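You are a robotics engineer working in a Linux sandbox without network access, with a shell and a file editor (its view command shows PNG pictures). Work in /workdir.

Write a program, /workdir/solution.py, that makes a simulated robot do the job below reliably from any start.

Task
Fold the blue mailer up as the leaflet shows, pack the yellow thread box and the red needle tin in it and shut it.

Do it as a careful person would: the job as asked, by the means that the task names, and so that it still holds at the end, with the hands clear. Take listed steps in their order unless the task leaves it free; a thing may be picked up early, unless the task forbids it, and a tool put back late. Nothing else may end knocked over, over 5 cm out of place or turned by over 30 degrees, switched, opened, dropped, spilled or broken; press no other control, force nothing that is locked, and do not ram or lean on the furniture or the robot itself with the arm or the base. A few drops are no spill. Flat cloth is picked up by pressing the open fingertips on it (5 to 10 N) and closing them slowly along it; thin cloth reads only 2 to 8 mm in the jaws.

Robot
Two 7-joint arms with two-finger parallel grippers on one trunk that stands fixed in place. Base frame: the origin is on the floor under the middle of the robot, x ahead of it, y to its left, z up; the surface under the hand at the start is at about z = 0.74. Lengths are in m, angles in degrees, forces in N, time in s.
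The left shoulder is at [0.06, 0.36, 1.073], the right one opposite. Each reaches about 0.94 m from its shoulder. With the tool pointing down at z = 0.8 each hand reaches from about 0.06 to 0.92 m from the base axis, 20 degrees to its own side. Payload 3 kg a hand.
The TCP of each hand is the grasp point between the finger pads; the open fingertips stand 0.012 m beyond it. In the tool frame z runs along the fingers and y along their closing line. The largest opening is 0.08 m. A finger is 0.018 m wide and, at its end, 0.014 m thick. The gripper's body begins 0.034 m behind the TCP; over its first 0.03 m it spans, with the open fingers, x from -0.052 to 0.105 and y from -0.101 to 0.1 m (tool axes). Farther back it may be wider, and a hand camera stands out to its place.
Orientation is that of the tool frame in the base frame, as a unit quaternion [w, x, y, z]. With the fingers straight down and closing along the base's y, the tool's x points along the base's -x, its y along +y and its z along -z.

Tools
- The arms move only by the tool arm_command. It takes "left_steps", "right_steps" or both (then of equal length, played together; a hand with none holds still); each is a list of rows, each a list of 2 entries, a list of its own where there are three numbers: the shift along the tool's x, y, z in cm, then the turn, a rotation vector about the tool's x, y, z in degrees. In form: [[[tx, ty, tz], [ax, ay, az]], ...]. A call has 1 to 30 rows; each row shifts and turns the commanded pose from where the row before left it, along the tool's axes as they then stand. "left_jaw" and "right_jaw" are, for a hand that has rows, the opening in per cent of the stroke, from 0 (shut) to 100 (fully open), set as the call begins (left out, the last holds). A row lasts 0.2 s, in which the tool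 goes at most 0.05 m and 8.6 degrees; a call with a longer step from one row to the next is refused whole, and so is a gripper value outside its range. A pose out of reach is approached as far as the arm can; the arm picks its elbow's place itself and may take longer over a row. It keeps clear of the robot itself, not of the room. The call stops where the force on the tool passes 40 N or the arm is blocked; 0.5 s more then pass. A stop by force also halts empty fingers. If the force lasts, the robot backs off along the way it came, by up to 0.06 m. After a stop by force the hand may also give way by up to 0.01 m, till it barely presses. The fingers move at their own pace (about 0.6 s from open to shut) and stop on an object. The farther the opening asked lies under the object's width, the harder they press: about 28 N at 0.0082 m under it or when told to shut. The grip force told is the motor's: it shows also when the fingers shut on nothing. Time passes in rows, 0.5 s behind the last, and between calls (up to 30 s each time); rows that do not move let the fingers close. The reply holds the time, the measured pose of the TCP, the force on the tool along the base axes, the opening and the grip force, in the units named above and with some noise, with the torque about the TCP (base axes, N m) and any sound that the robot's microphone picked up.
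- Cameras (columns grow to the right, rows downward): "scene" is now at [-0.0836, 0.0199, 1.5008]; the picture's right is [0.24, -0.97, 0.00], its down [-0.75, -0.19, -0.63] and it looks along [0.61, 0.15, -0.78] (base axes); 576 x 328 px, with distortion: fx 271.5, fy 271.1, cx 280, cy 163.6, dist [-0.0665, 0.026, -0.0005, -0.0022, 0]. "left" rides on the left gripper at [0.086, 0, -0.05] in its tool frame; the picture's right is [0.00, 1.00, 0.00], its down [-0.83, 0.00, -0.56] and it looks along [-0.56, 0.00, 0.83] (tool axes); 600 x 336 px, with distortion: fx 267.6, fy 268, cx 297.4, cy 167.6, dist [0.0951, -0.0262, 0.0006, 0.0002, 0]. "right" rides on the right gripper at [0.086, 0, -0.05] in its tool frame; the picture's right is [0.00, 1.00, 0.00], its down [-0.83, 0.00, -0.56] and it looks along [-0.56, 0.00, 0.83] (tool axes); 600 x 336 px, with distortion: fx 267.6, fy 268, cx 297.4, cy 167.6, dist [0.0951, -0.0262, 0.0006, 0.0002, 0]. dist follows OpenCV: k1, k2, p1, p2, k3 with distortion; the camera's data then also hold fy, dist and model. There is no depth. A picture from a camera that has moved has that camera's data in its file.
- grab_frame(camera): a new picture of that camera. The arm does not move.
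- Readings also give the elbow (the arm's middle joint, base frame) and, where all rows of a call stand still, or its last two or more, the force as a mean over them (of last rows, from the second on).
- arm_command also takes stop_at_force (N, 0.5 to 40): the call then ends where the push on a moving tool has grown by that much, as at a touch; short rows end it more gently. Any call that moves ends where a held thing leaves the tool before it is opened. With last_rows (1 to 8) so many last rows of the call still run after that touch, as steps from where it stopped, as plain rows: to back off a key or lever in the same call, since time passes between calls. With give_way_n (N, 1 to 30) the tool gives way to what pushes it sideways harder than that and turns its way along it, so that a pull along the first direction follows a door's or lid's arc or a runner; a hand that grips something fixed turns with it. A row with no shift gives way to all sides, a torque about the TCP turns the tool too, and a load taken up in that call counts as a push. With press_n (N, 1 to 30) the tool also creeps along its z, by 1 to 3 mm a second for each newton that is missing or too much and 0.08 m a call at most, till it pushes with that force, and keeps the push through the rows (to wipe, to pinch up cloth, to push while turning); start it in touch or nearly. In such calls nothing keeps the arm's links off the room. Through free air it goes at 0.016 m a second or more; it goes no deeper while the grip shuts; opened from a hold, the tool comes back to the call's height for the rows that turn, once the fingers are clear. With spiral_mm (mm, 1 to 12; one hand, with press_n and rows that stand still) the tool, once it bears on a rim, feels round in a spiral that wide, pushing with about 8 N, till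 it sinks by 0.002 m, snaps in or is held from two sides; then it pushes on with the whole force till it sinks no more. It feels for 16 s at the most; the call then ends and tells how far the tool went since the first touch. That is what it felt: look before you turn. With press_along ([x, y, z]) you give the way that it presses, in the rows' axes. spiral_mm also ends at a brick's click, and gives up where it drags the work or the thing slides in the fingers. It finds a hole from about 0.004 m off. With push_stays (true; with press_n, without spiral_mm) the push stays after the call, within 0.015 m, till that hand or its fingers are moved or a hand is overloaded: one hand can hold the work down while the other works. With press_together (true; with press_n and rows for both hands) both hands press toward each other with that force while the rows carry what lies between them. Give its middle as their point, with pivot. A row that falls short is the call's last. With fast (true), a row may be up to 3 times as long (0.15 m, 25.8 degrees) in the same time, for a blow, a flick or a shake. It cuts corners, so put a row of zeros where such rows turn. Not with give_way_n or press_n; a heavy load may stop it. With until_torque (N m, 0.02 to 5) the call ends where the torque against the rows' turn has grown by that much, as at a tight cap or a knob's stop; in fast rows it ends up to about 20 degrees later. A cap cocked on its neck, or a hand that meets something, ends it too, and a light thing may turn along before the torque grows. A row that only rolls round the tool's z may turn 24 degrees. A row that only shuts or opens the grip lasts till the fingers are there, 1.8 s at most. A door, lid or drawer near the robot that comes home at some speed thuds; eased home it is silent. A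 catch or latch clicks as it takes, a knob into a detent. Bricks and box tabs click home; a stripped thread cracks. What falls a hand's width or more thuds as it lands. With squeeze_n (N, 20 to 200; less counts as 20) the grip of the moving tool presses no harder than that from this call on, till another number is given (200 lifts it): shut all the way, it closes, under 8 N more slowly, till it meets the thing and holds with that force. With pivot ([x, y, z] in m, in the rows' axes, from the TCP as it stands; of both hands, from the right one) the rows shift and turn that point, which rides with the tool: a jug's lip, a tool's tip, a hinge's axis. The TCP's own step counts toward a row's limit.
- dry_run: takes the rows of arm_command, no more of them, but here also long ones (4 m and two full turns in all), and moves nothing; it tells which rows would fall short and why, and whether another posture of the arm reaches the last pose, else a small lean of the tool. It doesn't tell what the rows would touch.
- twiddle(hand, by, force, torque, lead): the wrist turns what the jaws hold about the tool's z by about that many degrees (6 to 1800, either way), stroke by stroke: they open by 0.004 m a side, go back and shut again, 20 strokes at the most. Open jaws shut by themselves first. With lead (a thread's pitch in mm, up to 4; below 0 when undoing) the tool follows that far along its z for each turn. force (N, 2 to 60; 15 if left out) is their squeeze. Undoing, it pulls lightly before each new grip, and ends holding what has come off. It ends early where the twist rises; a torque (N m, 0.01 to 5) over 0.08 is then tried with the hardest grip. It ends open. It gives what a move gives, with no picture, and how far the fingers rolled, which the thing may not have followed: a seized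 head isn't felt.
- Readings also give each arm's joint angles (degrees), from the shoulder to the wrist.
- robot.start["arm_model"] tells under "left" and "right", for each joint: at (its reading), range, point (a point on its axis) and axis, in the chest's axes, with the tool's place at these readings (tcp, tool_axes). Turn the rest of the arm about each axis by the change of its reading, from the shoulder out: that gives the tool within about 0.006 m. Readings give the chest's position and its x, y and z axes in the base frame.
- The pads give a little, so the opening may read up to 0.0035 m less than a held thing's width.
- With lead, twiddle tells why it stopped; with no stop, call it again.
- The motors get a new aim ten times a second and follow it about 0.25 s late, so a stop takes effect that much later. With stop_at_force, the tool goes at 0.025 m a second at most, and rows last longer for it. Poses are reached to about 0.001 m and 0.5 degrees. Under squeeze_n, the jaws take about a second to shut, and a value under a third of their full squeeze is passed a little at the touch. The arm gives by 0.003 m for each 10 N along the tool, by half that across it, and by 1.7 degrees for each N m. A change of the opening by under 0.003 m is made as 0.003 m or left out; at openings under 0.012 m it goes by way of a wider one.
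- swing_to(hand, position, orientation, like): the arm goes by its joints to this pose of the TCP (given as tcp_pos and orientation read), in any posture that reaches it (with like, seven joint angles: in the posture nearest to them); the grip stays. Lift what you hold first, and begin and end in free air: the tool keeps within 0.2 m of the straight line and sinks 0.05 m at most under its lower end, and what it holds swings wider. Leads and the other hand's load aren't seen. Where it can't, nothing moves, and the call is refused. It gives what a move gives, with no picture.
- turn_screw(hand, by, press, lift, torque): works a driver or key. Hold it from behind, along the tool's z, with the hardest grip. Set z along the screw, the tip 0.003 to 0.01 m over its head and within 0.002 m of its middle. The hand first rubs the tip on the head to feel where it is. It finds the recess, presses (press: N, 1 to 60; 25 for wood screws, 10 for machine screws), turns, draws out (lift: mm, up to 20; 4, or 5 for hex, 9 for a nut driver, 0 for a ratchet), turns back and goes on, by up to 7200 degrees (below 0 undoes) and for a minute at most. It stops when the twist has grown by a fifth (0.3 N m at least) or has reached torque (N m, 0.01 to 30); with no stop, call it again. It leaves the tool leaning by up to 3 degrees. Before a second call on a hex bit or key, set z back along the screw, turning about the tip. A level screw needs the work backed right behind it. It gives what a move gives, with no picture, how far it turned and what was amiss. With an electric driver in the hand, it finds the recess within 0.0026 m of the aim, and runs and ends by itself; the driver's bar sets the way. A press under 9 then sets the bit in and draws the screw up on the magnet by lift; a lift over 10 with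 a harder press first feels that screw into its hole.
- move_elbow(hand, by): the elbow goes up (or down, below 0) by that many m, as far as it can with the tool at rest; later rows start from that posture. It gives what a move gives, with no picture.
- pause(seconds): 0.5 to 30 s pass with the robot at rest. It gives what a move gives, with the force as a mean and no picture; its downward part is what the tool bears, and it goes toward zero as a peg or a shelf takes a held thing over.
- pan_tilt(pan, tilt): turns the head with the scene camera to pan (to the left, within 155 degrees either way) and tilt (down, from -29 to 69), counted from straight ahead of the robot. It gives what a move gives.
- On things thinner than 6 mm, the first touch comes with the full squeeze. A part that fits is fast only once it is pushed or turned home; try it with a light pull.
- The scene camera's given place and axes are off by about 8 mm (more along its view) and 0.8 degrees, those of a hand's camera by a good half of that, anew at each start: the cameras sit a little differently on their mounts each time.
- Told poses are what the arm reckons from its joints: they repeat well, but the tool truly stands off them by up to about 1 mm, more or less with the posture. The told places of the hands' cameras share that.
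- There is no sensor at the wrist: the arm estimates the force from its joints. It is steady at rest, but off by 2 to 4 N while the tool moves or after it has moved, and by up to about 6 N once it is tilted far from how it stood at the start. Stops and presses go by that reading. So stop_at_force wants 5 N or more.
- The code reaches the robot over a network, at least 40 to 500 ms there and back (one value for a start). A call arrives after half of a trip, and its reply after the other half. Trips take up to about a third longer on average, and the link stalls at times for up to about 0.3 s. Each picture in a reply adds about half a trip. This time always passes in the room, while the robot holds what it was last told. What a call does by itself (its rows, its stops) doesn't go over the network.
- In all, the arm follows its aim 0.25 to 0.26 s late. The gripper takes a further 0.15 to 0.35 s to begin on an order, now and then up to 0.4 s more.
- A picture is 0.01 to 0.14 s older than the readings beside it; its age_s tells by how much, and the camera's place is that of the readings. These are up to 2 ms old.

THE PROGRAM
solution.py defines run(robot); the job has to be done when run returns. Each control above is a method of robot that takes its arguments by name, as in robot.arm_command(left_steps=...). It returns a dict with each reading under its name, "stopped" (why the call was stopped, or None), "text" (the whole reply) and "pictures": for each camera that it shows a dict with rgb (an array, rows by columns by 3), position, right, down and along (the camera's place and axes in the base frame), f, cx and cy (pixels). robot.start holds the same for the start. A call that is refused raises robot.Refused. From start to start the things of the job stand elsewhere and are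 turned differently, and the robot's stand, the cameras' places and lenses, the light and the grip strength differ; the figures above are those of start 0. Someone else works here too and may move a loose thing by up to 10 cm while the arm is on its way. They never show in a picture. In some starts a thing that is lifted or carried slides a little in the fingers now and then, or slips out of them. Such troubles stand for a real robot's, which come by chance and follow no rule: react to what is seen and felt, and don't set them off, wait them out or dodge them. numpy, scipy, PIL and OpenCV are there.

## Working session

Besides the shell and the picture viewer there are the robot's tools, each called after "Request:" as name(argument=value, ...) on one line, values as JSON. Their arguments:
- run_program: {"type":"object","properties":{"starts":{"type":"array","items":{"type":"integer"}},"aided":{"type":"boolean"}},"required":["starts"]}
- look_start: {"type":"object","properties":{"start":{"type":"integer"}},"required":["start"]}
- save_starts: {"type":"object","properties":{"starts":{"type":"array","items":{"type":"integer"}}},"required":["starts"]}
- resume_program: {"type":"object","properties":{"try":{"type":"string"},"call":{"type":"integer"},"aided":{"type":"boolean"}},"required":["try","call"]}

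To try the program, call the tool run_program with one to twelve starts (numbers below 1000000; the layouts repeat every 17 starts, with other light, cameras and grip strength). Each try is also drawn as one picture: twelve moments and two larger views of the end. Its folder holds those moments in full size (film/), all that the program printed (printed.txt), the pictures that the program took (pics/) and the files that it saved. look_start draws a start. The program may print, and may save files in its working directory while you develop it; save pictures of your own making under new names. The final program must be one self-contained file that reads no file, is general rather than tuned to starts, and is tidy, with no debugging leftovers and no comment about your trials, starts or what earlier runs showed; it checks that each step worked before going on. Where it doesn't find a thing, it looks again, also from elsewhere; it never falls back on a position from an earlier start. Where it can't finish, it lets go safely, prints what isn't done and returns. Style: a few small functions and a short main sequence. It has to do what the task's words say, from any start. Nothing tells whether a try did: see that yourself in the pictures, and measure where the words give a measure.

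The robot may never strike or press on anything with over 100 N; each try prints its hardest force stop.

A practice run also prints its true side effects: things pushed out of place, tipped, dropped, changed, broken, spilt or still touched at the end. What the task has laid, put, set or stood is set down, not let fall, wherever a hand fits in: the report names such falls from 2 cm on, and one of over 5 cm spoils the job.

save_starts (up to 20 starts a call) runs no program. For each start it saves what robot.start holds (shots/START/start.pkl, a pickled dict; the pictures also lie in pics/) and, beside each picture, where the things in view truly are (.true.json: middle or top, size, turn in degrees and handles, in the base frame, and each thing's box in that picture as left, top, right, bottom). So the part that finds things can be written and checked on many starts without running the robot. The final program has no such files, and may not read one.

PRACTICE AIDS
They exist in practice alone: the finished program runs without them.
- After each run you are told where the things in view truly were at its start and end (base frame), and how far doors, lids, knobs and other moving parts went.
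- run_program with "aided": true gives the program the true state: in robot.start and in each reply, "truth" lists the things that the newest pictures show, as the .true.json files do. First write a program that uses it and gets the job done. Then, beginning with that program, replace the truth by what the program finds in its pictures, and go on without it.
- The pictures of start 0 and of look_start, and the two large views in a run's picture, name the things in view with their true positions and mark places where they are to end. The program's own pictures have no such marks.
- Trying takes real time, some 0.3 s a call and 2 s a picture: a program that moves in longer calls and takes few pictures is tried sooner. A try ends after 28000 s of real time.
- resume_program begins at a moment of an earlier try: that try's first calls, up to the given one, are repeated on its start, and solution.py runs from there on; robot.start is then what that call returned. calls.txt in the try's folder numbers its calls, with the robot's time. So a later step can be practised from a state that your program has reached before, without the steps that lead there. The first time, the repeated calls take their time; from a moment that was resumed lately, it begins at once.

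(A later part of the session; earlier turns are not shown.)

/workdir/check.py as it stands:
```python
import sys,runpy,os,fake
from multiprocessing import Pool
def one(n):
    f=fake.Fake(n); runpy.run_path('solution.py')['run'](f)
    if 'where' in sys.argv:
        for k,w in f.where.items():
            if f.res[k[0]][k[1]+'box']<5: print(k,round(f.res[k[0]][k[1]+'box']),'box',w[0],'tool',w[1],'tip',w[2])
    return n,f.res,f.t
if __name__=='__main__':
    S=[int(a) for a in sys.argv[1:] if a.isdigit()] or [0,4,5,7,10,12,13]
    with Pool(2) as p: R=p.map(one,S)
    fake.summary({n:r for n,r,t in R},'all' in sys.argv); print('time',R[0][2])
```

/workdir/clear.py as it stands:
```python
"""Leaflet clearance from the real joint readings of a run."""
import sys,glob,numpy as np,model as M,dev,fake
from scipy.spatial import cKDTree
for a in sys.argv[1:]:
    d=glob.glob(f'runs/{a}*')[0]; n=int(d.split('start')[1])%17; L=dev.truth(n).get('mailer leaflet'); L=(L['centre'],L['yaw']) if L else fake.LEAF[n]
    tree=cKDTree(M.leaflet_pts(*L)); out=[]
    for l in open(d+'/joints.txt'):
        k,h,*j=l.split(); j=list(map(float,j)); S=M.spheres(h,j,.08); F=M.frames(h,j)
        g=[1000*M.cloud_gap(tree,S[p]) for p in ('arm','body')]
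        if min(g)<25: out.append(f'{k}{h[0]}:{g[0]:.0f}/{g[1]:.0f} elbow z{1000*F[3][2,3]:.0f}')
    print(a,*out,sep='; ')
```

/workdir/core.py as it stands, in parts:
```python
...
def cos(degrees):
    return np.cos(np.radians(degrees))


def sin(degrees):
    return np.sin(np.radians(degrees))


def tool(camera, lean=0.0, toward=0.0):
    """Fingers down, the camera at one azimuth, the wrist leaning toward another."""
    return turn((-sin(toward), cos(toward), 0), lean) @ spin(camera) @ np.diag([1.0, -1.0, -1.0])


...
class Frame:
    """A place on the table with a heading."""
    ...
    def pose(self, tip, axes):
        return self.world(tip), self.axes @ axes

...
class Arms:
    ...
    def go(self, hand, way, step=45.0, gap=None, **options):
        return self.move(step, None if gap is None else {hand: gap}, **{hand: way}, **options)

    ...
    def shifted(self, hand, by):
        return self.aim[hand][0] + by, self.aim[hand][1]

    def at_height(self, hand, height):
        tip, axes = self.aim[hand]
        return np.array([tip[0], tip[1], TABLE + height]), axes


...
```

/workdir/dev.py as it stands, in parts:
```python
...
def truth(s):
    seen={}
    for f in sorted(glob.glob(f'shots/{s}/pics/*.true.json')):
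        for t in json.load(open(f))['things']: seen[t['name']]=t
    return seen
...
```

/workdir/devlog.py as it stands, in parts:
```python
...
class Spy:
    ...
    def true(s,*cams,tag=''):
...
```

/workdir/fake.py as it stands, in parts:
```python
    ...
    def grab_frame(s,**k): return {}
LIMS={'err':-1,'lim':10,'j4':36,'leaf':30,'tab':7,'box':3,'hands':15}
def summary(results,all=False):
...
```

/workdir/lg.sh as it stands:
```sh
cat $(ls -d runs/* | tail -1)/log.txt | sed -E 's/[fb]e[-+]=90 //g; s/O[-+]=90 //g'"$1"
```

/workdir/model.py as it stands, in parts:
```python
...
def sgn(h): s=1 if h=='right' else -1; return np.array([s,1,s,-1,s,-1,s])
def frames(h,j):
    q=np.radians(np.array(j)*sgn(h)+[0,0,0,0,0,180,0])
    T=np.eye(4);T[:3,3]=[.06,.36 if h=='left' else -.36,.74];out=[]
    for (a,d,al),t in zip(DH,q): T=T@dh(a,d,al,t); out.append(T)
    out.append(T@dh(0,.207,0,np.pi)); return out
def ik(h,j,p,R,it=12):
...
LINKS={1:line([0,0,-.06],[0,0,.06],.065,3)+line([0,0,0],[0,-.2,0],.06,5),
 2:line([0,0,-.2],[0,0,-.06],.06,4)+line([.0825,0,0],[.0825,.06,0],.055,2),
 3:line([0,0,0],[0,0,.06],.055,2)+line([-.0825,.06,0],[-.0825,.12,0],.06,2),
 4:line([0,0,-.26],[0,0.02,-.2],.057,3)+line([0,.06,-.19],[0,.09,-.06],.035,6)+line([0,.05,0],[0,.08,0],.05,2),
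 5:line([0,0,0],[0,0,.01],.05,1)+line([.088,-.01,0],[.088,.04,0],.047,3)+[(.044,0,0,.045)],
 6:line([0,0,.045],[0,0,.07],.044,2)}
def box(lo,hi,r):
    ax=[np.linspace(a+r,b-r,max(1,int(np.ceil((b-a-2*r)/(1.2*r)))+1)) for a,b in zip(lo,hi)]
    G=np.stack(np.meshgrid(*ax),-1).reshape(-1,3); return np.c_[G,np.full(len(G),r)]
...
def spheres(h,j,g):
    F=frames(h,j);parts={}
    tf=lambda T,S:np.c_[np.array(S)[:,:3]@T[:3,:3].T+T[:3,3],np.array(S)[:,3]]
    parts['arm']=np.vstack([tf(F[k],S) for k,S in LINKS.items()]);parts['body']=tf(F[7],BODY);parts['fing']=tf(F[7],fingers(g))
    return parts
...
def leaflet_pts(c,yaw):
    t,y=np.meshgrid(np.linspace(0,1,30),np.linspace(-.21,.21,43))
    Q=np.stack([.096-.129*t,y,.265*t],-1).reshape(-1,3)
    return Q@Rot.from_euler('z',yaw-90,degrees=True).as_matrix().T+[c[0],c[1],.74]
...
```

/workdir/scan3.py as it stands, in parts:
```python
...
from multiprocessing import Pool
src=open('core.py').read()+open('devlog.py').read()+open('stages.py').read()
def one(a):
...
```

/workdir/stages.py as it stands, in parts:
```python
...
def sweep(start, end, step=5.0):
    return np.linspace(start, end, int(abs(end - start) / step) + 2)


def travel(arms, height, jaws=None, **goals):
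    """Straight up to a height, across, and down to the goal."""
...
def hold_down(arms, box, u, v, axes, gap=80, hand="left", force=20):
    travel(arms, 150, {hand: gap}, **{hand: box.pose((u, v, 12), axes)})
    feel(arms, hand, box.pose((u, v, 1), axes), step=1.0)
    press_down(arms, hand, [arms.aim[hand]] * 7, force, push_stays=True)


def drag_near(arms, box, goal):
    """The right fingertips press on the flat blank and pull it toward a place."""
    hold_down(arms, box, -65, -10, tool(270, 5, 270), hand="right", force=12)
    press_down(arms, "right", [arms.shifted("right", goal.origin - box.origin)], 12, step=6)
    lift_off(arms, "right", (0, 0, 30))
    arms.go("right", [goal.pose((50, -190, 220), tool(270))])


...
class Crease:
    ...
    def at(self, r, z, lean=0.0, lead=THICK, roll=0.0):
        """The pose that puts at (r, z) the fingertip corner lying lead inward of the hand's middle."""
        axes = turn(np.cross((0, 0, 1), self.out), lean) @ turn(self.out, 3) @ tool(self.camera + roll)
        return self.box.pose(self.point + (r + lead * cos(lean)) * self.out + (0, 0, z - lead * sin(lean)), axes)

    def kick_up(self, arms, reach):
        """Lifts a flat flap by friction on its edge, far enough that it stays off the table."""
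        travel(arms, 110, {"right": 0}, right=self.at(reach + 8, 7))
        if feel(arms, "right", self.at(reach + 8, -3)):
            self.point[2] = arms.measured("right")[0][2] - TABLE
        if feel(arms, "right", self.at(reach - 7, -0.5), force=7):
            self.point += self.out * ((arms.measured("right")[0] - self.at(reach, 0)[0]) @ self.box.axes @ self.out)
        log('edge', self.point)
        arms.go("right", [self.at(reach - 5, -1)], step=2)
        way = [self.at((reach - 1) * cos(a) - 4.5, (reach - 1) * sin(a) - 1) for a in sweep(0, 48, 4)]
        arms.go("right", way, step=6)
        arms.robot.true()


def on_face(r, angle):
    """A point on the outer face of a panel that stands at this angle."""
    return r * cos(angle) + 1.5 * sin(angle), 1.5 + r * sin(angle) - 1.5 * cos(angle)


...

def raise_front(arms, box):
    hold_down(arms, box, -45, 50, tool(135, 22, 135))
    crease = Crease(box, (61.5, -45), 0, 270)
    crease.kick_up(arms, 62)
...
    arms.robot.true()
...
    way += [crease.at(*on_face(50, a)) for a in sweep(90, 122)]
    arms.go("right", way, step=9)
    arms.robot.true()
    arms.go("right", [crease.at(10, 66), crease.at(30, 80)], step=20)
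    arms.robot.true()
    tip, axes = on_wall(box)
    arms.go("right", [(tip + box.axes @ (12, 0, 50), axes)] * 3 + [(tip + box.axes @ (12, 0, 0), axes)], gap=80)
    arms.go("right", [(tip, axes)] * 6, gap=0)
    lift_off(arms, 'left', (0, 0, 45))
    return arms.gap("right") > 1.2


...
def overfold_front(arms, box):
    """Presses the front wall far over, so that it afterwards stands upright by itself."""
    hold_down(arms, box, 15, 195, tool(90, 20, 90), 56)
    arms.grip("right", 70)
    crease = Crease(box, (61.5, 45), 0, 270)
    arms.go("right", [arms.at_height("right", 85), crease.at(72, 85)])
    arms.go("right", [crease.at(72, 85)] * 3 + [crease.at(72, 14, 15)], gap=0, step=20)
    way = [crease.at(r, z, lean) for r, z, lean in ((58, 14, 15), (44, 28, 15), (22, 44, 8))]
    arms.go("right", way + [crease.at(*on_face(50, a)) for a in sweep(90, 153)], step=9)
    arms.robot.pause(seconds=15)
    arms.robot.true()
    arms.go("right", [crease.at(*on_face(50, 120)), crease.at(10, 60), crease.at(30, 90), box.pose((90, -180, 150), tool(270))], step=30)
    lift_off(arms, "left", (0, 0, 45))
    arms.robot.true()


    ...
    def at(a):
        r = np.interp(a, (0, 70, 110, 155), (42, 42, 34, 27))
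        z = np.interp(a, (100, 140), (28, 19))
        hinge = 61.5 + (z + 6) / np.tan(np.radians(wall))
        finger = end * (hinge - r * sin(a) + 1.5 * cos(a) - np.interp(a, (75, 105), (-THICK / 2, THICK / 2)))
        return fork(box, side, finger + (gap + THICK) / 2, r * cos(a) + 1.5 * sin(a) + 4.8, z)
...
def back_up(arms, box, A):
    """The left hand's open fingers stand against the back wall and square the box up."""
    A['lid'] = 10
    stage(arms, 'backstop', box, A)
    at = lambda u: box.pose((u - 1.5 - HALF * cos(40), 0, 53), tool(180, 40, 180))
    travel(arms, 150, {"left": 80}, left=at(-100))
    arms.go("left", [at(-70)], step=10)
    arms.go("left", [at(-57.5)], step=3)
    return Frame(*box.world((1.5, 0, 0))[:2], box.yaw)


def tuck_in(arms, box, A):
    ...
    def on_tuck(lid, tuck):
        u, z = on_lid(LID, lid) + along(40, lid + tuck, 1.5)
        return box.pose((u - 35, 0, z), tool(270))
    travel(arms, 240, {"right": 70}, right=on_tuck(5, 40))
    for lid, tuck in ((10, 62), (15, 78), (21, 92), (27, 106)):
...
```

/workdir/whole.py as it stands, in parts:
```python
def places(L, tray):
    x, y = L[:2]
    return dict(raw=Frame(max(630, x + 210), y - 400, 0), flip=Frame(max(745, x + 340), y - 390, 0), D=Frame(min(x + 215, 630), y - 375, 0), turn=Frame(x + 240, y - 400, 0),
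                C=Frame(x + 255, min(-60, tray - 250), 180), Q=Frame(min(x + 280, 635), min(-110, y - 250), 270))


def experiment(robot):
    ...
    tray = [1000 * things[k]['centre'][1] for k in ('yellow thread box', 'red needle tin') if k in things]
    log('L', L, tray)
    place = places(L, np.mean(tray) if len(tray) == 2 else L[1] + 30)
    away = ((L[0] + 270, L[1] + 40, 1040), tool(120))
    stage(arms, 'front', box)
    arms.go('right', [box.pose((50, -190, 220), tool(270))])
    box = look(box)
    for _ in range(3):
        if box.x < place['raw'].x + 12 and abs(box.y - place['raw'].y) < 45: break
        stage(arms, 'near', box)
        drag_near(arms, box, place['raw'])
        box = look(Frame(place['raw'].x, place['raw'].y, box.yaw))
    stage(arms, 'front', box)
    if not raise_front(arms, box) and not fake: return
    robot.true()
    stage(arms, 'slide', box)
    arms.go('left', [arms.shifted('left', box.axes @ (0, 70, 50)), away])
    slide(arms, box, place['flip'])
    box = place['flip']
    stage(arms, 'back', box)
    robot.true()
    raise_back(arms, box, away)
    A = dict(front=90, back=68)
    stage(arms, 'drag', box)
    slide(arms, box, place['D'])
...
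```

Request:
run_program(starts=[3,13,0], aided=true)

```text
start 3: the program ran to its end; ended at 537 s after 262 calls; force stops 0; side effects: mend box back is still touched; picture: runs/065_start3/film.png
truly, at the start (base frame, m): blue mailer middle [0.666, -0.219, 0.741], turned 86.0 degrees; yellow thread box middle [0.617, 0.304, 0.754], turned 0.0 degrees; blue mailer inside top [0.662, -0.218, 0.743], turned 86.0 degrees; red needle tin middle [0.621, 0.214, 0.753], turned 7.0 degrees; blue mailer lid middle [0.482, -0.206, 0.741], turned to -0.0 degrees (shut 90.0, open 0.0); blue mailer tuck flap middle [0.395, -0.2, 0.741], turned to -0.0 degrees (shut 90.0, open 0.0); blue mailer left lid wing middle [0.474, -0.316, 0.741], turned to 0.0 degrees (shut 90.0, open 0.0); blue mailer back wall middle [0.573, -0.212, 0.741], turned to -0.0 degrees (shut 90.0, open 0.0); blue mailer right lid wing middle [0.489, -0.096, 0.741], turned to 0.0 degrees (shut 90.0, open 0.0); blue mailer left back ear middle [0.566, -0.334, 0.741], turned to 0.0 degrees (shut 90.0, open 0.0); posting tray middle [0.619, 0.259, 0.746], turned 3.0 degrees; blue mailer right back ear middle [0.583, -0.09, 0.741], turned to 0.0 degrees (shut 90.0, open 0.0); mailer leaflet middle [0.383, 0.193, 0.873], turned 90.0 degrees; blue mailer left outer wall middle [0.657, -0.348, 0.741], turned to 0.0 degrees (shut 90.0, open 0.0); blue mailer left wall top middle [0.655, -0.383, 0.741], turned to 0.0 degrees (shut 90.0, open 0.0); blue mailer right outer wall middle [0.675, -0.089, 0.741], turned to 0.0 degrees (shut 90.0, open 0.0)
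truly, at the end (base frame, m): blue mailer middle [0.636, -0.113, 0.741], turned 0.0 degrees; yellow thread box middle [0.678, -0.107, 0.753], turned -93.0 degrees; blue mailer inside top [0.636, -0.109, 0.743], turned 0.0 degrees; red needle tin middle [0.61, -0.099, 0.752], turned -92.0 degrees; blue mailer back wall middle [0.636, -0.052, 0.773], turned to 91.1 degrees (shut 90.0, open 0.0); blue mailer tuck flap middle [0.636, -0.091, 0.934], turned to 61.1 degrees (shut 90.0, open 0.0); blue mailer lid middle [0.636, -0.059, 0.864], turned to 4.9 degrees (shut 90.0, open 0.0); blue mailer left lid wing middle [0.55, -0.082, 0.863], turned to 90.6 degrees (shut 90.0, open 0.0); blue mailer right lid wing middle [0.723, -0.082, 0.863], turned to 90.0 degrees (shut 90.0, open 0.0); blue mailer left wall top middle [0.541, -0.112, 0.805], turned to 81.9 degrees (shut 90.0, open 0.0); blue mailer left inner wall middle [0.545, -0.112, 0.774], turned to 97.4 degrees (shut 90.0, open 0.0); blue mailer right wall top middle [0.731, -0.113, 0.805], turned to 82.4 degrees (shut 90.0, open 0.0); blue mailer right inner wall middle [0.728, -0.113, 0.774], turned to 96.9 degrees (shut 90.0, open 0.0); blue mailer left outer wall middle [0.538, -0.112, 0.773], turned to 89.6 degrees (shut 90.0, open 0.0); blue mailer right outer wall middle [0.735, -0.113, 0.773], turned to 89.6 degrees (shut 90.0, open 0.0); blue mailer front wall middle [0.636, -0.174, 0.773], turned to 89.9 degrees (shut 90.0, open 0.0)
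truly, parts that move: blue mailer lid turns from 90 (shut) to 0 (open) degrees: -0 at the start, -3 to 17.7 on the way, 4.9 at the end; blue mailer tuck flap turns from 90 (shut) to 0 (open) degrees: -0 at the start, -0.3 to 104 on the way, 61.1 at the end; blue mailer left lid wing turns from 90 (shut) to 0 (open) degrees: 0 at the start, 0 to 159.2 on the way, 90.6 at the end; blue mailer back wall turns from 90 (shut) to 0 (open) degrees: -0 at the start, -0 to 137.9 on the way, 91.1 at the end; blue mailer right lid wing turns from 90 (shut) to 0 (open) degrees: 0 at the start, 0 to 158.7 on the way, 90 at the end; blue mailer left back ear turns from 90 (shut) to 0 (open) degrees: 0 at the start, -0.3 to 152.8 on the way, 89.6 at the end; blue mailer right back ear turns from 90 (shut) to 0 (open) degrees: 0 at the start, 0 to 146.1 on the way, 89.6 at the end; blue mailer left outer wall turns from 90 (shut) to 0 (open) degrees: 0 at the start, -2.9 to 90.4 on the way, 89.6 at the end

start 13: the program ran to its end; ended at 66 s after 37 calls; force stops 0; side effects: mend box front is still touched; mend leaflet is still touched; picture: runs/065_start13/film.png
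truly, at the start (base frame, m): blue mailer middle [0.687, -0.242, 0.741], turned 97.0 degrees; yellow thread box middle [0.695, 0.163, 0.754], turned -163.0 degrees; blue mailer inside top [0.683, -0.243, 0.743], turned 97.0 degrees; red needle tin middle [0.665, 0.248, 0.753], turned -156.0 degrees; blue mailer lid middle [0.504, -0.266, 0.741], turned to -0.0 degrees (shut 90.0, open 0.0); blue mailer back wall middle [0.594, -0.254, 0.741], turned to -0.0 degrees (shut 90.0, open 0.0); blue mailer right lid wing middle [0.489, -0.156, 0.741], turned to 0.0 degrees (shut 90.0, open 0.0); blue mailer tuck flap middle [0.417, -0.277, 0.741], turned to -0.0 degrees (shut 90.0, open 0.0); blue mailer right back ear middle [0.58, -0.132, 0.741], turned to 0.0 degrees (shut 90.0, open 0.0); blue mailer left lid wing middle [0.517, -0.375, 0.741], turned to 0.0 degrees (shut 90.0, open 0.0); blue mailer left back ear middle [0.612, -0.375, 0.741], turned to 0.0 degrees (shut 90.0, open 0.0); mailer leaflet middle [0.439, 0.125, 0.873], turned 91.0 degrees; blue mailer right outer wall middle [0.67, -0.113, 0.741], turned to 0.0 degrees (shut 90.0, open 0.0); blue mailer right wall top middle [0.666, -0.079, 0.741], turned to 0.0 degrees (shut 90.0, open 0.0); blue mailer left outer wall middle [0.703, -0.371, 0.741], turned to 0.0 degrees (shut 90.0, open 0.0); posting tray middle [0.68, 0.206, 0.746], turned -160.0 degrees
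truly, at the end (base frame, m): blue mailer middle [0.652, -0.276, 0.742], turned 97.0 degrees; yellow thread box middle [0.695, 0.163, 0.754], turned -163.0 degrees; blue mailer inside top [0.648, -0.277, 0.743], turned 97.0 degrees; red needle tin middle [0.665, 0.248, 0.753], turned -156.0 degrees; blue mailer front wall middle [0.714, -0.269, 0.773], turned to 88.8 degrees (shut 90.0, open 0.0); blue mailer left front ear middle [0.728, -0.39, 0.772], turned to 0.0 degrees (shut 90.0, open 0.0); blue mailer right back ear middle [0.546, -0.166, 0.742], turned to 0.0 degrees (shut 90.0, open 0.0); blue mailer right outer wall middle [0.636, -0.147, 0.742], turned to 0.0 degrees (shut 90.0, open 0.0); blue mailer left outer wall middle [0.668, -0.405, 0.742], turned to 0.0 degrees (shut 90.0, open 0.0); blue mailer right wall top middle [0.632, -0.113, 0.742], turned to -0.0 degrees (shut 90.0, open 0.0); blue mailer right front ear middle [0.699, -0.147, 0.772], turned to 0.0 degrees (shut 90.0, open 0.0); blue mailer left wall top middle [0.672, -0.44, 0.742], turned to 0.0 degrees (shut 90.0, open 0.0); blue mailer right inner wall middle [0.628, -0.079, 0.742], turned to -0.0 degrees (shut 90.0, open 0.0); blue mailer back wall middle [0.559, -0.288, 0.742], turned to 0.0 degrees (shut 90.0, open 0.0); blue mailer right lid wing middle [0.454, -0.189, 0.742], turned to 0.0 degrees (shut 90.0, open 0.0); blue mailer left inner wall middle [0.676, -0.474, 0.742], turned to -0.0 degrees (shut 90.0, open 0.0)
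truly, parts that move: blue mailer lid turns from 90 (shut) to 0 (open) degrees: -0 at the start, -0 to -0 on the way, 0 at the end; blue mailer back wall turns from 90 (shut) to 0 (open) degrees: -0 at the start, -0 to -0 on the way, 0 at the end; blue mailer right lid wing turns from 90 (shut) to 0 (open) degrees: 0 at the start, 0 to 0 on the way, 0 at the end; blue mailer tuck flap turns from 90 (shut) to 0 (open) degrees: -0 at the start, -0 to -0 on the way, 0 at the end; blue mailer right back ear turns from 90 (shut) to 0 (open) degrees: 0 at the start, 0 to 0 on the way, 0 at the end; blue mailer left lid wing turns from 90 (shut) to 0 (open) degrees: 0 at the start, 0 to 0 on the way, 0 at the end; blue mailer left back ear turns from 90 (shut) to 0 (open) degrees: 0 at the start, 0 to 0 on the way, 0 at the end; blue mailer right outer wall turns from 90 (shut) to 0 (open) degrees: 0 at the start, 0 to 0 on the way, 0 at the end

start 0: the program ran to its end; ended at 560 s after 254 calls; force stops 0; side effects: none; picture: runs/065_start0/film.png
truly, at the start (base frame, m): blue mailer middle [0.584, -0.115, 0.741], turned 123.0 degrees; yellow thread box middle [0.546, 0.38, 0.754], turned 68.0 degrees; blue mailer inside top [0.581, -0.117, 0.743], turned 123.0 degrees; red needle tin middle [0.631, 0.351, 0.753], turned 75.0 degrees; mailer leaflet middle [0.344, 0.28, 0.873], turned 90.0 degrees; blue mailer left front ear middle [0.728, -0.166, 0.741], turned to -0.0 degrees (shut 90.0, open 0.0); blue mailer left outer wall middle [0.656, -0.223, 0.741], turned to 0.0 degrees (shut 90.0, open 0.0); blue mailer left wall top middle [0.675, -0.252, 0.741], turned to 0.0 degrees (shut 90.0, open 0.0); blue mailer front wall middle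 [0.662, -0.064, 0.741], turned to 0.0 degrees (shut 90.0, open 0.0); blue mailer left inner wall middle [0.694, -0.281, 0.741], turned to 0.0 degrees (shut 90.0, open 0.0); blue mailer left back ear middle [0.575, -0.268, 0.741], turned to 0.0 degrees (shut 90.0, open 0.0); posting tray middle [0.588, 0.366, 0.746], turned 71.0 degrees; blue mailer back wall middle [0.506, -0.166, 0.741], turned to -0.0 degrees (shut 90.0, open 0.0); blue mailer right front ear middle [0.593, 0.038, 0.741], turned to -0.0 degrees (shut 90.0, open 0.0); blue mailer right outer wall middle [0.512, -0.006, 0.741], turned to 0.0 degrees (shut 90.0, open 0.0); blue mailer left lid wing middle [0.49, -0.309, 0.741], turned to 0.0 degrees (shut 90.0, open 0.0)
truly, at the end (base frame, m): blue mailer middle [0.624, -0.111, 0.741], turned 1.0 degrees; yellow thread box middle [0.664, -0.105, 0.753], turned -89.0 degrees; blue mailer inside top [0.624, -0.107, 0.743], turned 1.0 degrees; red needle tin middle [0.605, 0.363, 0.753], turned 78.0 degrees; blue mailer back wall middle [0.623, -0.051, 0.773], turned to 91.1 degrees (shut 90.0, open 0.0); blue mailer tuck flap middle [0.624, -0.091, 0.933], turned to 64.3 degrees (shut 90.0, open 0.0); blue mailer lid middle [0.623, -0.058, 0.864], turned to 5.3 degrees (shut 90.0, open 0.0); blue mailer left lid wing middle [0.537, -0.083, 0.862], turned to 89.8 degrees (shut 90.0, open 0.0); blue mailer right lid wing middle [0.711, -0.08, 0.862], turned to 89.8 degrees (shut 90.0, open 0.0); blue mailer left wall top middle [0.529, -0.113, 0.805], turned to 80.1 degrees (shut 90.0, open 0.0); blue mailer left inner wall middle [0.533, -0.113, 0.775], turned to 99.1 degrees (shut 90.0, open 0.0); blue mailer right wall top middle [0.719, -0.11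, 0.805], turned to 89.0 degrees (shut 90.0, open 0.0); blue mailer right inner wall middle [0.716, -0.11, 0.774], turned to 90.3 degrees (shut 90.0, open 0.0); blue mailer left outer wall middle [0.526, -0.113, 0.773], turned to 89.6 degrees (shut 90.0, open 0.0); blue mailer right outer wall middle [0.723, -0.11, 0.773], turned to 89.6 degrees (shut 90.0, open 0.0); blue mailer front wall middle [0.625, -0.173, 0.773], turned to 90.2 degrees (shut 90.0, open 0.0)
truly, parts that move: blue mailer left front ear turns from 90 (shut) to 0 (open) degrees: -0 at the start, -19 to 147.6 on the way, 89.6 at the end; blue mailer left outer wall turns from 90 (shut) to 0 (open) degrees: 0 at the start, -2 to 90.4 on the way, 89.6 at the end; blue mailer left wall top turns from 90 (shut) to 0 (open) degrees: 0 at the start, -0.1 to 91.8 on the way, 80.1 at the end; blue mailer front wall turns from 90 (shut) to 0 (open) degrees: 0 at the start, -18.7 to 144.6 on the way, 90.2 at the end; blue mailer left inner wall turns from 90 (shut) to 0 (open) degrees: 0 at the start, -0.1 to 110.7 on the way, 99.1 at the end; blue mailer left back ear turns from 90 (shut) to 0 (open) degrees: 0 at the start, -0.3 to 155.1 on the way, 89.6 at the end; blue mailer back wall turns from 90 (shut) to 0 (open) degrees: -0 at the start, -0 to 137.2 on the way, 91.1 at the end; blue mailer right front ear turns from 90 (shut) to 0 (open) degrees: -0 at the start, -19 to 150.8 on the way, 89.5 at the end
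```

```bash
cd /workdir; for s in 3 0; do echo "## $s"; tail -9 runs/065_start$s/log.txt | cut -c1-200| sed -E 's/[fb]e[-+]=90 //g; s/O[-+]=90 //g'; done; echo "## 13"; cut -c1-170 runs/065_start13/log.txt | tail -42; python3 clear.py 065_start13 065_start0 065_start3; sed -n '/== pick1/,/== holdL/p' runs/065_start0/log.txt | grep -v TRUE | cut -c1-150
```

```text
## 3
257 TRUE  [0. 0. 1.] dyaw 0 tilt 0 F=90 Lid=5 Tuck=61 T-=82 I-=97 T+=82 I+=97 W-=91 W+=90
258 TRUE look [0. 0. 1.] dyaw 0 tilt 0 F=90 Lid=5 Tuck=61 T-=82 I-=97 T+=82 I+=97 W-=91 W+=90
== backstop
259  532s L -108.0,-0.3,52.9 f0,-2,2 g79.8 
260  534s L -78.9,0.4,52.3 f-1,-3,2 g79.8 
261  535s L -66.3,-0.2,52.2 f-1,-2,1 g79.8 
== push
262  537s R -32.7,0.0,245.8 f2,1,-0 g70.1 
TROUBLE a hand fell 42 mm short
## 0
249 TRUE  [-2. -0.  1.] dyaw 1 tilt 0 F=90 Lid=5 Tuck=64 T-=80 I-=99 T+=89 I+=90 W-=90 W+=90
250 TRUE look [-2. -0.  1.] dyaw 1 tilt 0 F=90 Lid=5 Tuck=64 T-=80 I-=99 T+=89 I+=90 W-=90 W+=90
== backstop
251  554s L -108.2,0.2,52.5 f-1,-1,1 g79.9 
252  555s L -78.9,-0.4,52.8 f-1,0,2 g79.9 
253  557s L -66.1,-0.5,52.7 f-2,-0,2 g79.9 
== push
254  560s R -29.2,0.1,246.2 f-0,-0,2 g70.2 
TROUBLE a hand fell 45 mm short
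## 13
  2    3s R 51.3,-189.6,219.9 f0,-1,-0 g79.9 
  3 TRUE look [0. 0. 1.] dyaw 0 tilt 0 
== near
  4    6s R -65.1,-10.0,11.0 f-1,1,-1 g79.9 
  5    9s R -64.6,-10.2,4.0 f0,2,2 g79.9 STOP row 12 (right hand): changed by as much as was asked
  6   11s R -64.5,-10.1,3.7 f-4,2,13 g79.9 
  7   14s R -102.7,-36.3,3.8 f5,4,9 g79.6 
  8   15s R -106.2,-38.1,27.2 f2,0,-1 g79.9 
  9   17s R -14.8,-223.2,220.3 f2,0,-0 g79.9 
 10 TRUE look [-28.  -22.8   2. ] dyaw 0 tilt 0 
== near
 11   20s R -64.4,-9.5,13.1 f1,2,0 g79.9 
 12   23s R -64.6,-9.7,4.1 f1,0,1 g79.9 STOP row 12 (right hand): changed by as much as was asked
 13   25s R -64.6,-9.6,3.7 f-3,0,13 g79.9 
 14   26s R -76.1,-14.6,3.8 f5,3,9 g79.6 
 15   27s R -79.2,-14.7,28.7 f1,-1,0 g79.9 
 16   29s R 13.2,-201.9,219.0 f2,-0,-1 g79.9 
 17 TRUE look [-9.7 -4.9  2. ] dyaw 0 tilt 0 
== front
 18   34s L -45.3,50.2,12.4 f0,-1,3 g79.9 
 19   36s L -45.1,49.8,6.8 f1,-1,3 g79.9 STOP row 11 (left hand): changed by as much as was asked
 20   38s L -44.5,48.6,6.5 f-1,4,20 g79.9 
 21   42s L -44.4,48.5,6.5 f-1,4,20 g79.9 R 144.5,-45.1,7.6 f-0,1,-0 g0.0 
 22   44s L -44.4,48.5,6.5 f-1,4,20 g79.9 R 144.8,-45.1,0.5 f2,1,2 g0.0 STOP row 7 (right hand): changed by as much as was asked
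 23   46s L -44.8,48.3,6.5 f-2,4,20 g79.9 R 138.2,-46.4,0.6 f4,-1,0 g0.0 STOP row 8 (right hand): changed by as much as was asked
edge [ 62.7 -45.    0.5]
 24   47s L -45.6,48.4,6.7 f-4,5,21 g79.9 R 136.5,-46.3,0.6 f12,-4,1 g0.0 
 25   51s L -46.1,48.4,6.7 f-5,3,20 g79.9 R 115.6,-46.3,47.0 f10,-5,3 g0.0 
 26 TRUE  [-1.1 -0.9  1. ] dyaw 0 tilt 0 F=48
 27   53s L -45.4,48.1,6.7 f-3,2,20 g79.9 R 141.9,-43.6,9.0 f-1,-1,2 g0.0 
 28 TRUE  [-0.2 -2.   1. ] dyaw 0 tilt 0 F=20
 29   58s L -45.5,48.0,6.7 f-3,2,19 g79.9 R 51.6,-43.4,47.8 f4,2,5 g0.0 
 30 TRUE  [-1.2 -1.9  1. ] dyaw 0 tilt 0 F=117
 31   60s L -45.5,48.1,6.7 f-4,2,19 g79.9 R 105.9,-43.4,80.5 f-0,1,-1 g0.0 
 32 TRUE  [-1.2 -1.9  1. ] dyaw 0 tilt 0 F=58
 33   62s L -45.3,47.9,6.7 f-3,2,19 g79.9 R 73.4,-53.2,32.7 f1,2,1 g79.9 
 34   64s L -45.3,47.8,6.7 f-3,3,20 g79.9 R 61.1,-53.8,33.5 f2,-2,4 g2.9 
 35   65s L -44.8,49.8,40.0 f0,-1,1 g79.9 
 36 TRUE  [-1.2 -1.9  2. ] dyaw 0 tilt 0 F=89
== slide
 37   66s L -44.3,95.6,75.4 f1,-1,3 g79.9 STOP row 3 (left hand): the arm was blocked (forearm on something outside)
TROUBLE stopped in row 3 (left hand): the arm was blocked (forearm on something outside); the commanded pose is now the measured one
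065_start13; 18l:0/54 elbow z1148; 19l:-1/56 elbow z1144; 20l:-1/56 elbow z1142; 21l:-1/57 elbow z1142; 22l:-1/57 elbow z1142; 23l:-1/56 elbow z1142; 24l:-1/56 elbow z1143; 25l:-2/57 elbow z1143; 27l:-1/57 elbow z1142; 29l:-1/57 elbow z1142; 31l:-2/56 elbow z1142; 33l:-1/57 elbow z1142; 34l:-2/56 elbow z1142; 35l:13/56 elbow z1168; 37l:18/16 elbow z1222
065_start0
065_start3
== pick1
175  394s L 85.1,-440.7,45.4 f1,1,2 g66.0 
176  396s L 84.9,-440.5,15.4 f-0,1,1 g66.0 
177  399s L 85.0,-440.6,14.4 f-0,2,1 g44.7 
held 44.699999999999996
== place1
178  405s L -0.3,38.0,90.3 f-1,0,2 g44.7 
179  407s L -0.5,37.7,24.0 f-0,0,2 g44.7 
181  409s L -0.4,37.5,24.1 f-1,-0,1 g55.8 
182  411s L 21.8,37.4,129.9 f-0,0,1 g55.8 
184  413s L 21.5,-281.1,130.4 f-0,1,2 g55.8 
yellow thread box [ 1. 38. 13.] -360.0 0
185  415s L 36.8,-400.5,260.2 f-1,0,0 g55.8 
== pick-1
187  420s L -0.1,-411.2,42.0 f0,2,2 g71.7 
188  422s L -0.5,-411.6,21.7 f4,0,22 g72.6 
189  426s L -3.0,-412.3,22.4 f1,2,22 g0.0 
held 0.0
== place-1
190  432s L -0.6,-38.9,89.7 f-0,-1,2 g0.0 
191  434s L -0.4,-39.0,23.9 f0,-0,3 g0.0 
193  436s L -0.2,-38.9,23.9 f0,0,3 g62.4 
194  438s L 21.8,-38.9,129.0 f-1,1,1 g62.6 
196  440s L 21.8,-280.6,129.8 f1,1,2 g62.6 
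yellow thread box [ 1. 33. 13.] -360.0 0
red needle tin [  25. -423.   13.] -102.0 0
== holdL
```

View /workdir/runs/065_start0/film.png

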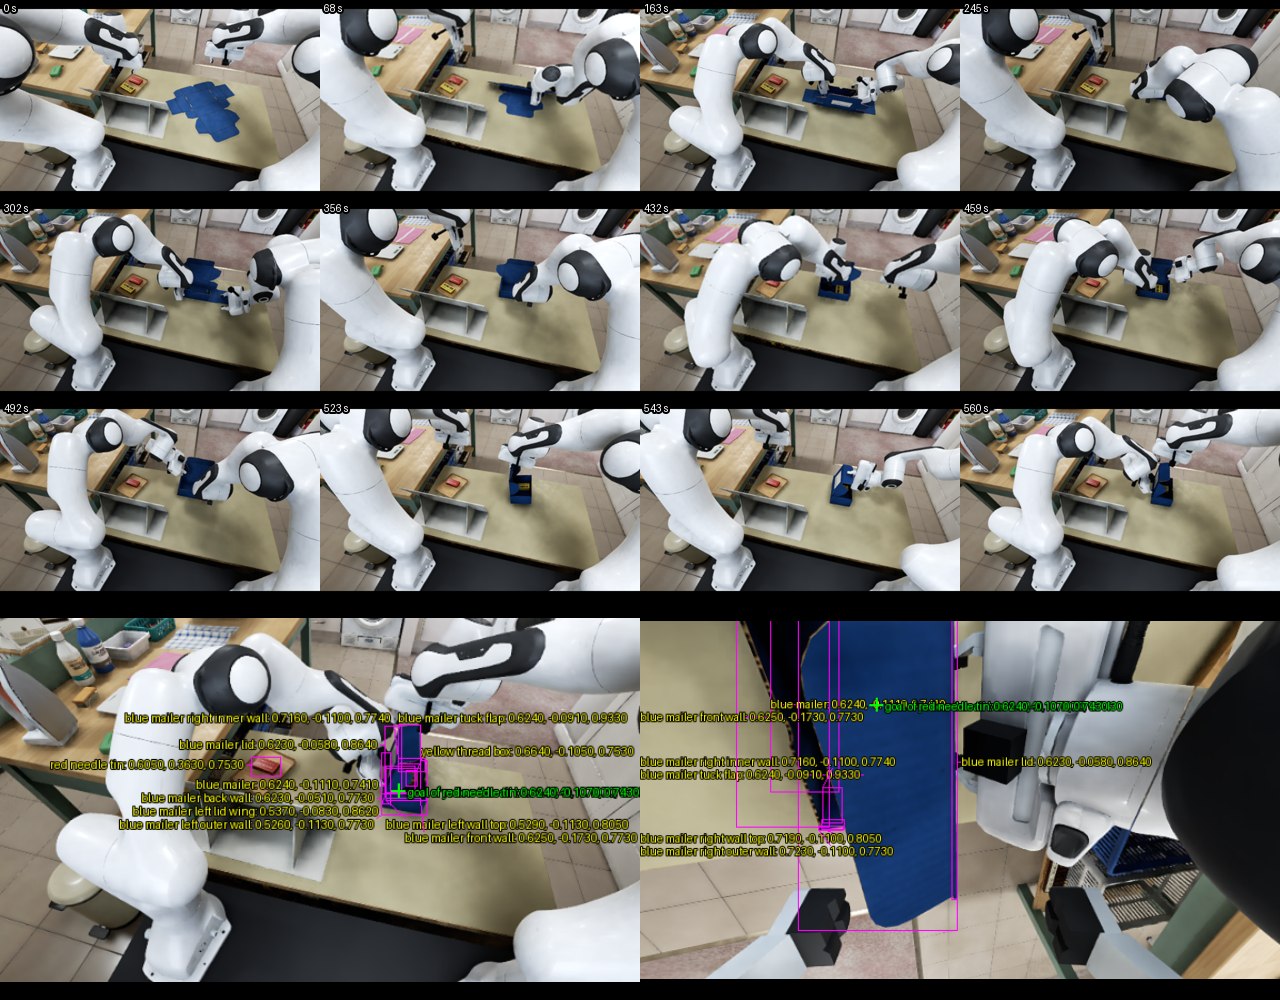

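```bash
cd /workdir && stat -c '%y %n' runs/065*/log.txt runs/065*/film.png | cut -c12-19,36-; python3 - <<'E'
import model as M,numpy as np,glob
from scipy.spatial.distance import cdist
for r in ('065_start3','065_start0','062','064','061'):
  J={};o=[]
  for l in open(glob.glob(f'runs/{r}*')[0]+'/joints.txt'):
    k,h,*j=l.split(); J[h]=list(map(float,j))
    if len(J)==2:
        S={h:np.vstack(list(M.spheres(h,J[h],.07).values())) for h in J}
        D=cdist(S['left'][:,:3],S['right'][:,:3])-S['left'][:,3:]-S['right'][:,3]; i,j=np.unravel_index(D.argmin(),D.shape)
        if D.min()<.035: o.append('%s:%d(%d,%d)'%(k,1000*D.min(),i,j))
  print(r,*o)
print([ (k,len(v)) for k,v in M.LINKS.items()])
E
tail -2 runs/065_start3/joints.txt; head -8 runs/064*/log.txt | cut -c1-120; tail -4 runs/061*/joints.txt; grep -B1 -A3 backstop runs/061*/log.txt | cut -c1-100; grep left runs/061*/joints.txt | tail -1
```

```text
04:28:37 runs/065_start0/log.txt
04:12:17 runs/065_start13/log.txt
04:28:27 runs/065_start3/log.txt
00:00:00 runs/065_start0/film.png
00:00:00 runs/065_start13/film.png
00:00:00 runs/065_start3/film.png
065_start3 22:34(31,28) 28:26(30,28) 153:22(347,287) 155:24(407,341) 157:25(407,341)
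065_start0 7:11(28,28) 8:11(28,28) 8:10(28,26) 9:10(28,26) 9:10(28,28) 10:10(28,28) 10:8(28,28) 11:8(28,28) 11:7(28,28) 13:7(28,28) 13:20(28,26) 15:20(28,26) 15:12(28,28) 17:12(28,28) 17:18(28,28) 19:18(28,28) 19:6(28,28) 20:5(28,28) 20:8(28,28) 21:12(30,28) 146:23(377,287) 148:26(407,341) 150:26(407,341)
062
064
061 29:13(372,638) 33:27(342,287)
[(1, 8), (2, 6), (3, 4), (4, 11), (5, 5), (6, 2)]
261 left 6.4 48.3 28.1 101.1 42.6 23.4 -104.9
262 right 13.5 17.8 10.9 107.9 9.8 50.1 17.6
  1 TRUE look [ 608. -107.    1.] dyaw -90 tilt 0 F=90 B=91 Lid=7 Tuck=61 O-=90 T-=81 O+=90 T+=89 I+=90 W-=90 W+=88
== push
  2  565s R -58.9,-0.4,213.2 f-1,0,-1 g70.3 
  3  567s R -38.3,0.3,196.8 f-2,1,-0 g70.2 
  4 TRUE  [1. 0. 1.] dyaw 0 tilt 0 F=90 B=91 Lid=10 Tuck=65 O-=90 T-=81 O+=90 T+=89 I+=90 W-=90 W+=88
  5  569s R -25.9,0.2,180.7 f-2,-2,1 g70.2 
  6 TRUE  [1. 0. 1.] dyaw 0 tilt 0 F=90 B=91 Lid=14 Tuck=76 O-=90 T-=81 O+=90 T+=89 I+=90 W-=90 W+=88
  7  570s R -16.4,0.3,163.2 f-3,-1,3 g70.3 
29 right 55.4 25.5 -29.7 111.6 16.5 46.9 16.5
31 right 48.9 25.3 -28.5 119.2 19.7 39.2 7.1
33 right 52.4 26.3 -30.9 117.6 18.5 40.9 9.8
35 right 45.8 24.9 -25.1 119.3 28.6 37.8 0.2
 24 TRUE look [-4. -0.  1.] dyaw 0 tilt 0 F=90 B=91 Lid=7 Tuck=61 fe-=90 O-=90 T-=81 I-=98 O+=90 T+=
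== backstop
 25  558s L -109.0,-1.3,52.3 f0,2,2 g80.0 
 26  560s L -79.5,-1.5,52.0 f-1,2,1 g80.0 
 27  562s L -68.1,-1.8,51.7 f-2,-0,2 g80.0 
27 left -11.4 54.4 45.8 110.7 11.7 12.9 -85.6
```

```bash
cd /workdir && python3 - <<'E'
s=open('stages.py').read()
s=s.replace('''        return box.pose((u - 35, 0, z), tool(270))
    travel(arms, 240, {"right": 70}, right=on_tuck(5, 40))''','''        lean = np.interp(tuck, (45, 80), (22, 0))
        return box.pose((u - 35 * cos(lean), 0, z + 35 * sin(lean)), tool(270, lean, 0))
    travel(arms, 250, {"right": 70}, right=on_tuck(6, 42))''')
s=s.replace("hold_down(arms, box, -45, 50, tool(135, 22, 135))","hold_down(arms, box, -45, 50, tool(135, lean, 135))").replace("def raise_front(arms, box):","def raise_front(arms, box, lean):")
s=s.replace("HALF * cos(40), 0, 53), tool(180, 40, 180))","HALF * cos(43), 0, 53), tool(180, 43, 180))")
open('stages.py','w').write(s)
s=open('whole.py').read()
s=s.replace("raise_front(arms, box)","raise_front(arms, box, np.interp(box.x - L[0], (205, 255), (8, 24)))")
s=s.replace("box.axes @ (0, 70, 50)","box.axes @ (20, 60, 65)").replace("x + 340","x + 350")
open('whole.py','w').write(s)
E
cat core.py devlog.py stages.py whole.py > solution.py; time OMP_NUM_THREADS=1 sed -i "s/'hands':15/'hands':25/" fake.py;  OMP_NUM_THREADS=1 python3 check.py `seq 0 16`
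```

```text
front        hands=-35(s13,n11)[158,-354,59] [277,-447,44] Lleaf=13(s13,n3)[158,-354,14]
slide        hands=-20(s13,n8)[163,-333,80] [277,-447,44] Rj4=35(s12,n1)[411,-444,44]
back         Lleaf=18(s13,n3)[152,-316,57] Rj4=35(s12,n1)[411,-444,44]
overfold     Lleaf=26(s13,n2)[206,-175,12] Rj4=34(s12,n1)[335,-330,22]
handover-1   Lleaf=23(s10,n2)[276,-291,46]
under-1      Lleaf=22(s10,n2)[276,-291,46]
prop         Lleaf=22(s10,n3)[276,-291,46]
click-1      Rbox=-7(s7,n17)[265,-304,18]
handover1    Lleaf=21(s8,n4)[193,-234,44]
under1       Lleaf=21(s8,n4)[193,-234,44] Lbox=-13(s16,n17)[211,-222,78]
curl1        Rleaf=27(s13,n1)[212,-268,87] hands=22(s16,n17)[193,-222,44] [212,-372,87]
roll1        hands=20(s10,n17)[193,-118,44] [214,-268,73] Lleaf=21(s8,n4)[193,-234,44]
click1       Rbox=-7(s12,n17)[240,-333,19]
pick1        Lleaf=25(s10,n2)[197,70,25]
pick-1       Lleaf=10(s1,n1)[176,79,23]
place-1      Lleaf=25(s1,n1)[176,79,59]
backstop     Lleaf=19(s12,n2)[191,-171,61]
push         hands=17(s5,n17)[262,-321,61] [262,-384,156]
time 569.6
real	0m0.012s
user	0m0.004s
sys	0m0.002s
```

```bash
cd /workdir && grep -E "^(34|37) " runs/065_start13/joints.txt; python3 - <<'E'
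import model as M,numpy as np,dev
from scipy.spatial import cKDTree
from scipy.spatial.distance import cdist
J={}
for l in open('runs/065_start13/joints.txt'):
    k,h,*j=l.split()
    if k=='34': J[h]=np.array(list(map(float,j)))
L=dev.truth(13)['mailer leaflet']; tree=cKDTree(M.leaflet_pts(L['centre'],L['yaw']))
def null(h,j,d):
    F=M.frames(h,j);T=F[-1];G=np.array(F[:7]); Jc=(np.c_[np.cross(G[:,:3,2],T[:3,3]-G[:,:3,3]),0.3*G[:,:3,2]]*M.sgn(h)[:,None]).T
    n=np.linalg.svd(Jc)[2][-1]; n*=np.sign(n[2]); return M.ik(h,j+d*n,T[:3,3],T[:3,:3])[0]
R=np.vstack(list(M.spheres('right',J['right'],.003).values()))
for d in (-6,6):
    j=J['left'].copy()
    for i in range(9):
        S=M.spheres('left',j,.08); g=tree.query(S['arm'][:,:3])[0]-S['arm'][:,3]; A=np.vstack(list(S.values()))
        print(j.round(),'elbow',(1000*M.frames('left',j)[3][:3,3]).round(),'leaf %.0f (%d)'%(1000*g.min(),g.argmin()),'hands %.0f'%(1000*(cdist(A[:,:3],R[:,:3])-A[:,3:]-R[:,3]).min()))
        j=null('left',null('left',j,d),d)
E
```

```text
34 left 43.0 63.3 5.5 73.9 -19.8 21.8 23.2
34 right -5.5 43.7 9.6 99.3 -10.4 38.3 -87.1
37 left 39.3 48.2 6.3 91.1 -19.8 19.6 22.1
[ 43.  63.   6.  74. -20.  22.  23.] elbow [ 288.  137. 1142.] leaf -2 (29) hands 26
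[ 47.  63.   1.  74. -11.  21.  18.] elbow [ 277.  126. 1143.] leaf -5 (29) hands 26
[51. 63. -4. 75. -2. 21. 13.] elbow [ 266.  117. 1143.] leaf -7 (29) hands 26
[55. 63. -9. 74.  7. 21.  8.] elbow [ 255.  107. 1141.] leaf -6 (29) hands 26
[ 58.  64. -13.  74.  16.  21.   3.] elbow [ 244.   98. 1138.] leaf -4 (29) hands 26
[ 62.  65. -18.  74.  25.  23.  -2.] elbow [ 232.   89. 1134.] leaf -8 (22) hands 26
[ 66.  67. -23.  73.  34.  24.  -7.] elbow [ 221.   81. 1128.] leaf -20 (23) hands 26
[ 70.  69. -29.  72.  42.  26. -11.] elbow [ 209.   73. 1121.] leaf -31 (23) hands 26
[ 73.  71. -35.  71.  51.  29. -14.] elbow [ 198.   66. 1112.] leaf -31 (24) hands 26
[ 43.  63.   6.  74. -20.  22.  23.] elbow [ 288.  137. 1142.] leaf -2 (29) hands 26
[ 39.  64.  11.  73. -29.  23.  28.] elbow [ 299.  147. 1139.] leaf 2 (29) hands 26
[ 35.  65.  16.  72. -37.  25.  32.] elbow [ 309.  158. 1135.] leaf 7 (29) hands 26
[ 31.  66.  22.  72. -46.  27.  36.] elbow [ 319.  169. 1129.] leaf 12 (29) hands 26
[ 27.  68.  28.  71. -54.  30.  39.] elbow [ 328.  180. 1122.] leaf 16 (29) hands 26
[ 23.  71.  35.  70. -62.  33.  42.] elbow [ 336.  191. 1113.] leaf 20 (29) hands 26
[ 20.  74.  41.  69. -70.  37.  44.] elbow [ 344.  201. 1102.] leaf 14 (13) hands 26
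[ 16.  77.  48.  69. -77.  41.  45.] elbow [ 351.  212. 1090.] leaf -2 (13) hands 26
[ 13.  81.  55.  69. -84.  45.  46.] elbow [ 356.  222. 1076.] leaf -16 (13) hands 26
```

```bash
cd /workdir && python3 - <<'E'
s=open('stages.py').read()
s=s.replace('''    arms.go("right", [crease.at(66, 47), crease.at(66, 11, 12)], step=20)
    arms.robot.true()
    way = [crease.at(r, z, lean) for r, z, lean in ((56, 12, 14), (44, 28, 15), (22, 44, 8))]
    way += [crease.at(*on_face(50, a)) for a in sweep(90, 122)]
    arms.go("right", way, step=9)
''','''    arms.go("right", [crease.at(66, 47), crease.at(66, 9, 3)], step=20)
    arms.robot.true()
    crease.push_over(arms, 122)
''')
s=s.replace('''def on_face(r, angle):''','''    def push_over(self, arms, angle):
        """Takes a flap that stands a little off the table on the fingers' side and pushes it round."""
        way = [self.at(r, z, lean) for r, z, lean in ((56, 10, 5), (50, 22, 8), (41, 32, 11), (22, 44, 8))]
        arms.go("right", way + [self.at(*on_face(50, a)) for a in sweep(90, angle)], step=7)


def on_face(r, angle):''').replace("        arms.robot.true()\n\n\n    def push_over","        arms.robot.true()\n\n    def push_over")
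s=s.replace('''    arms.go("right", [arms.at_height("right", 85), crease.at(72, 85)])
    arms.go("right", [crease.at(72, 85)] * 3 + [crease.at(72, 14, 15)], gap=0, step=20)
    way = [crease.at(r, z, lean) for r, z, lean in ((58, 14, 15), (44, 28, 15), (22, 44, 8))]
    arms.go("right", way + [crease.at(*on_face(50, a)) for a in sweep(90, 153)], step=9)
''','''    arms.go("right", [arms.at_height("right", 85), crease.at(70, 85)])
    arms.go("right", [crease.at(70, 85)] * 3 + [crease.at(70, 10, 3)], gap=0, step=20)
    arms.robot.true()
    crease.push_over(arms, 153)
''')
s=s.replace('travel(arms, 110, {"right": 0}, right=self.at(reach + 8, 7))','travel(arms, 60, {"right": 0}, right=self.at(reach + 8, 7))')
s=s.replace('arms.shifted("right", goal.origin - box.origin)','arms.shifted("right", 1.35 * (goal.origin - box.origin))')
open('stages.py','w').write(s)
s=open('whole.py').read()
s=s.replace("(205, 255), (8, 24)","(225, 260), (18, 24)").replace("raw=Frame(max(630, x + 210), y - 400, 0)","raw=Frame(min(665, x + 280), y - 400, 0)").replace("box.x < place['raw'].x + 12 and","L[0] + 215 < box.x < 674 and")
s=s.replace("D=Frame(min(x + 215, 630)","D=Frame(min(x + 215, 640)")
open('whole.py','w').write(s)
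E
cat core.py devlog.py stages.py whole.py > solution.py; OMP_NUM_THREADS=1 python3 check.py `seq 0 16` | head -7
```

```text
front        hands=-3(s13,n10)[173,-353,58] [293,-447,44] Lleaf=9(s13,n3)[173,-353,13]
slide        hands=4(s13,n7)[177,-332,80] [293,-447,44] Rj4=35(s12,n1)[411,-444,44]
back         Lleaf=18(s13,n3)[152,-316,57] Rj4=35(s12,n1)[411,-444,44]
handover-1   Lleaf=12(s13,n2)[262,-291,46]
under-1      Lleaf=11(s13,n2)[262,-291,46]
prop         Lleaf=11(s13,n3)[262,-291,46]
click-1      Rbox=-7(s7,n17)[264,-304,19]
```

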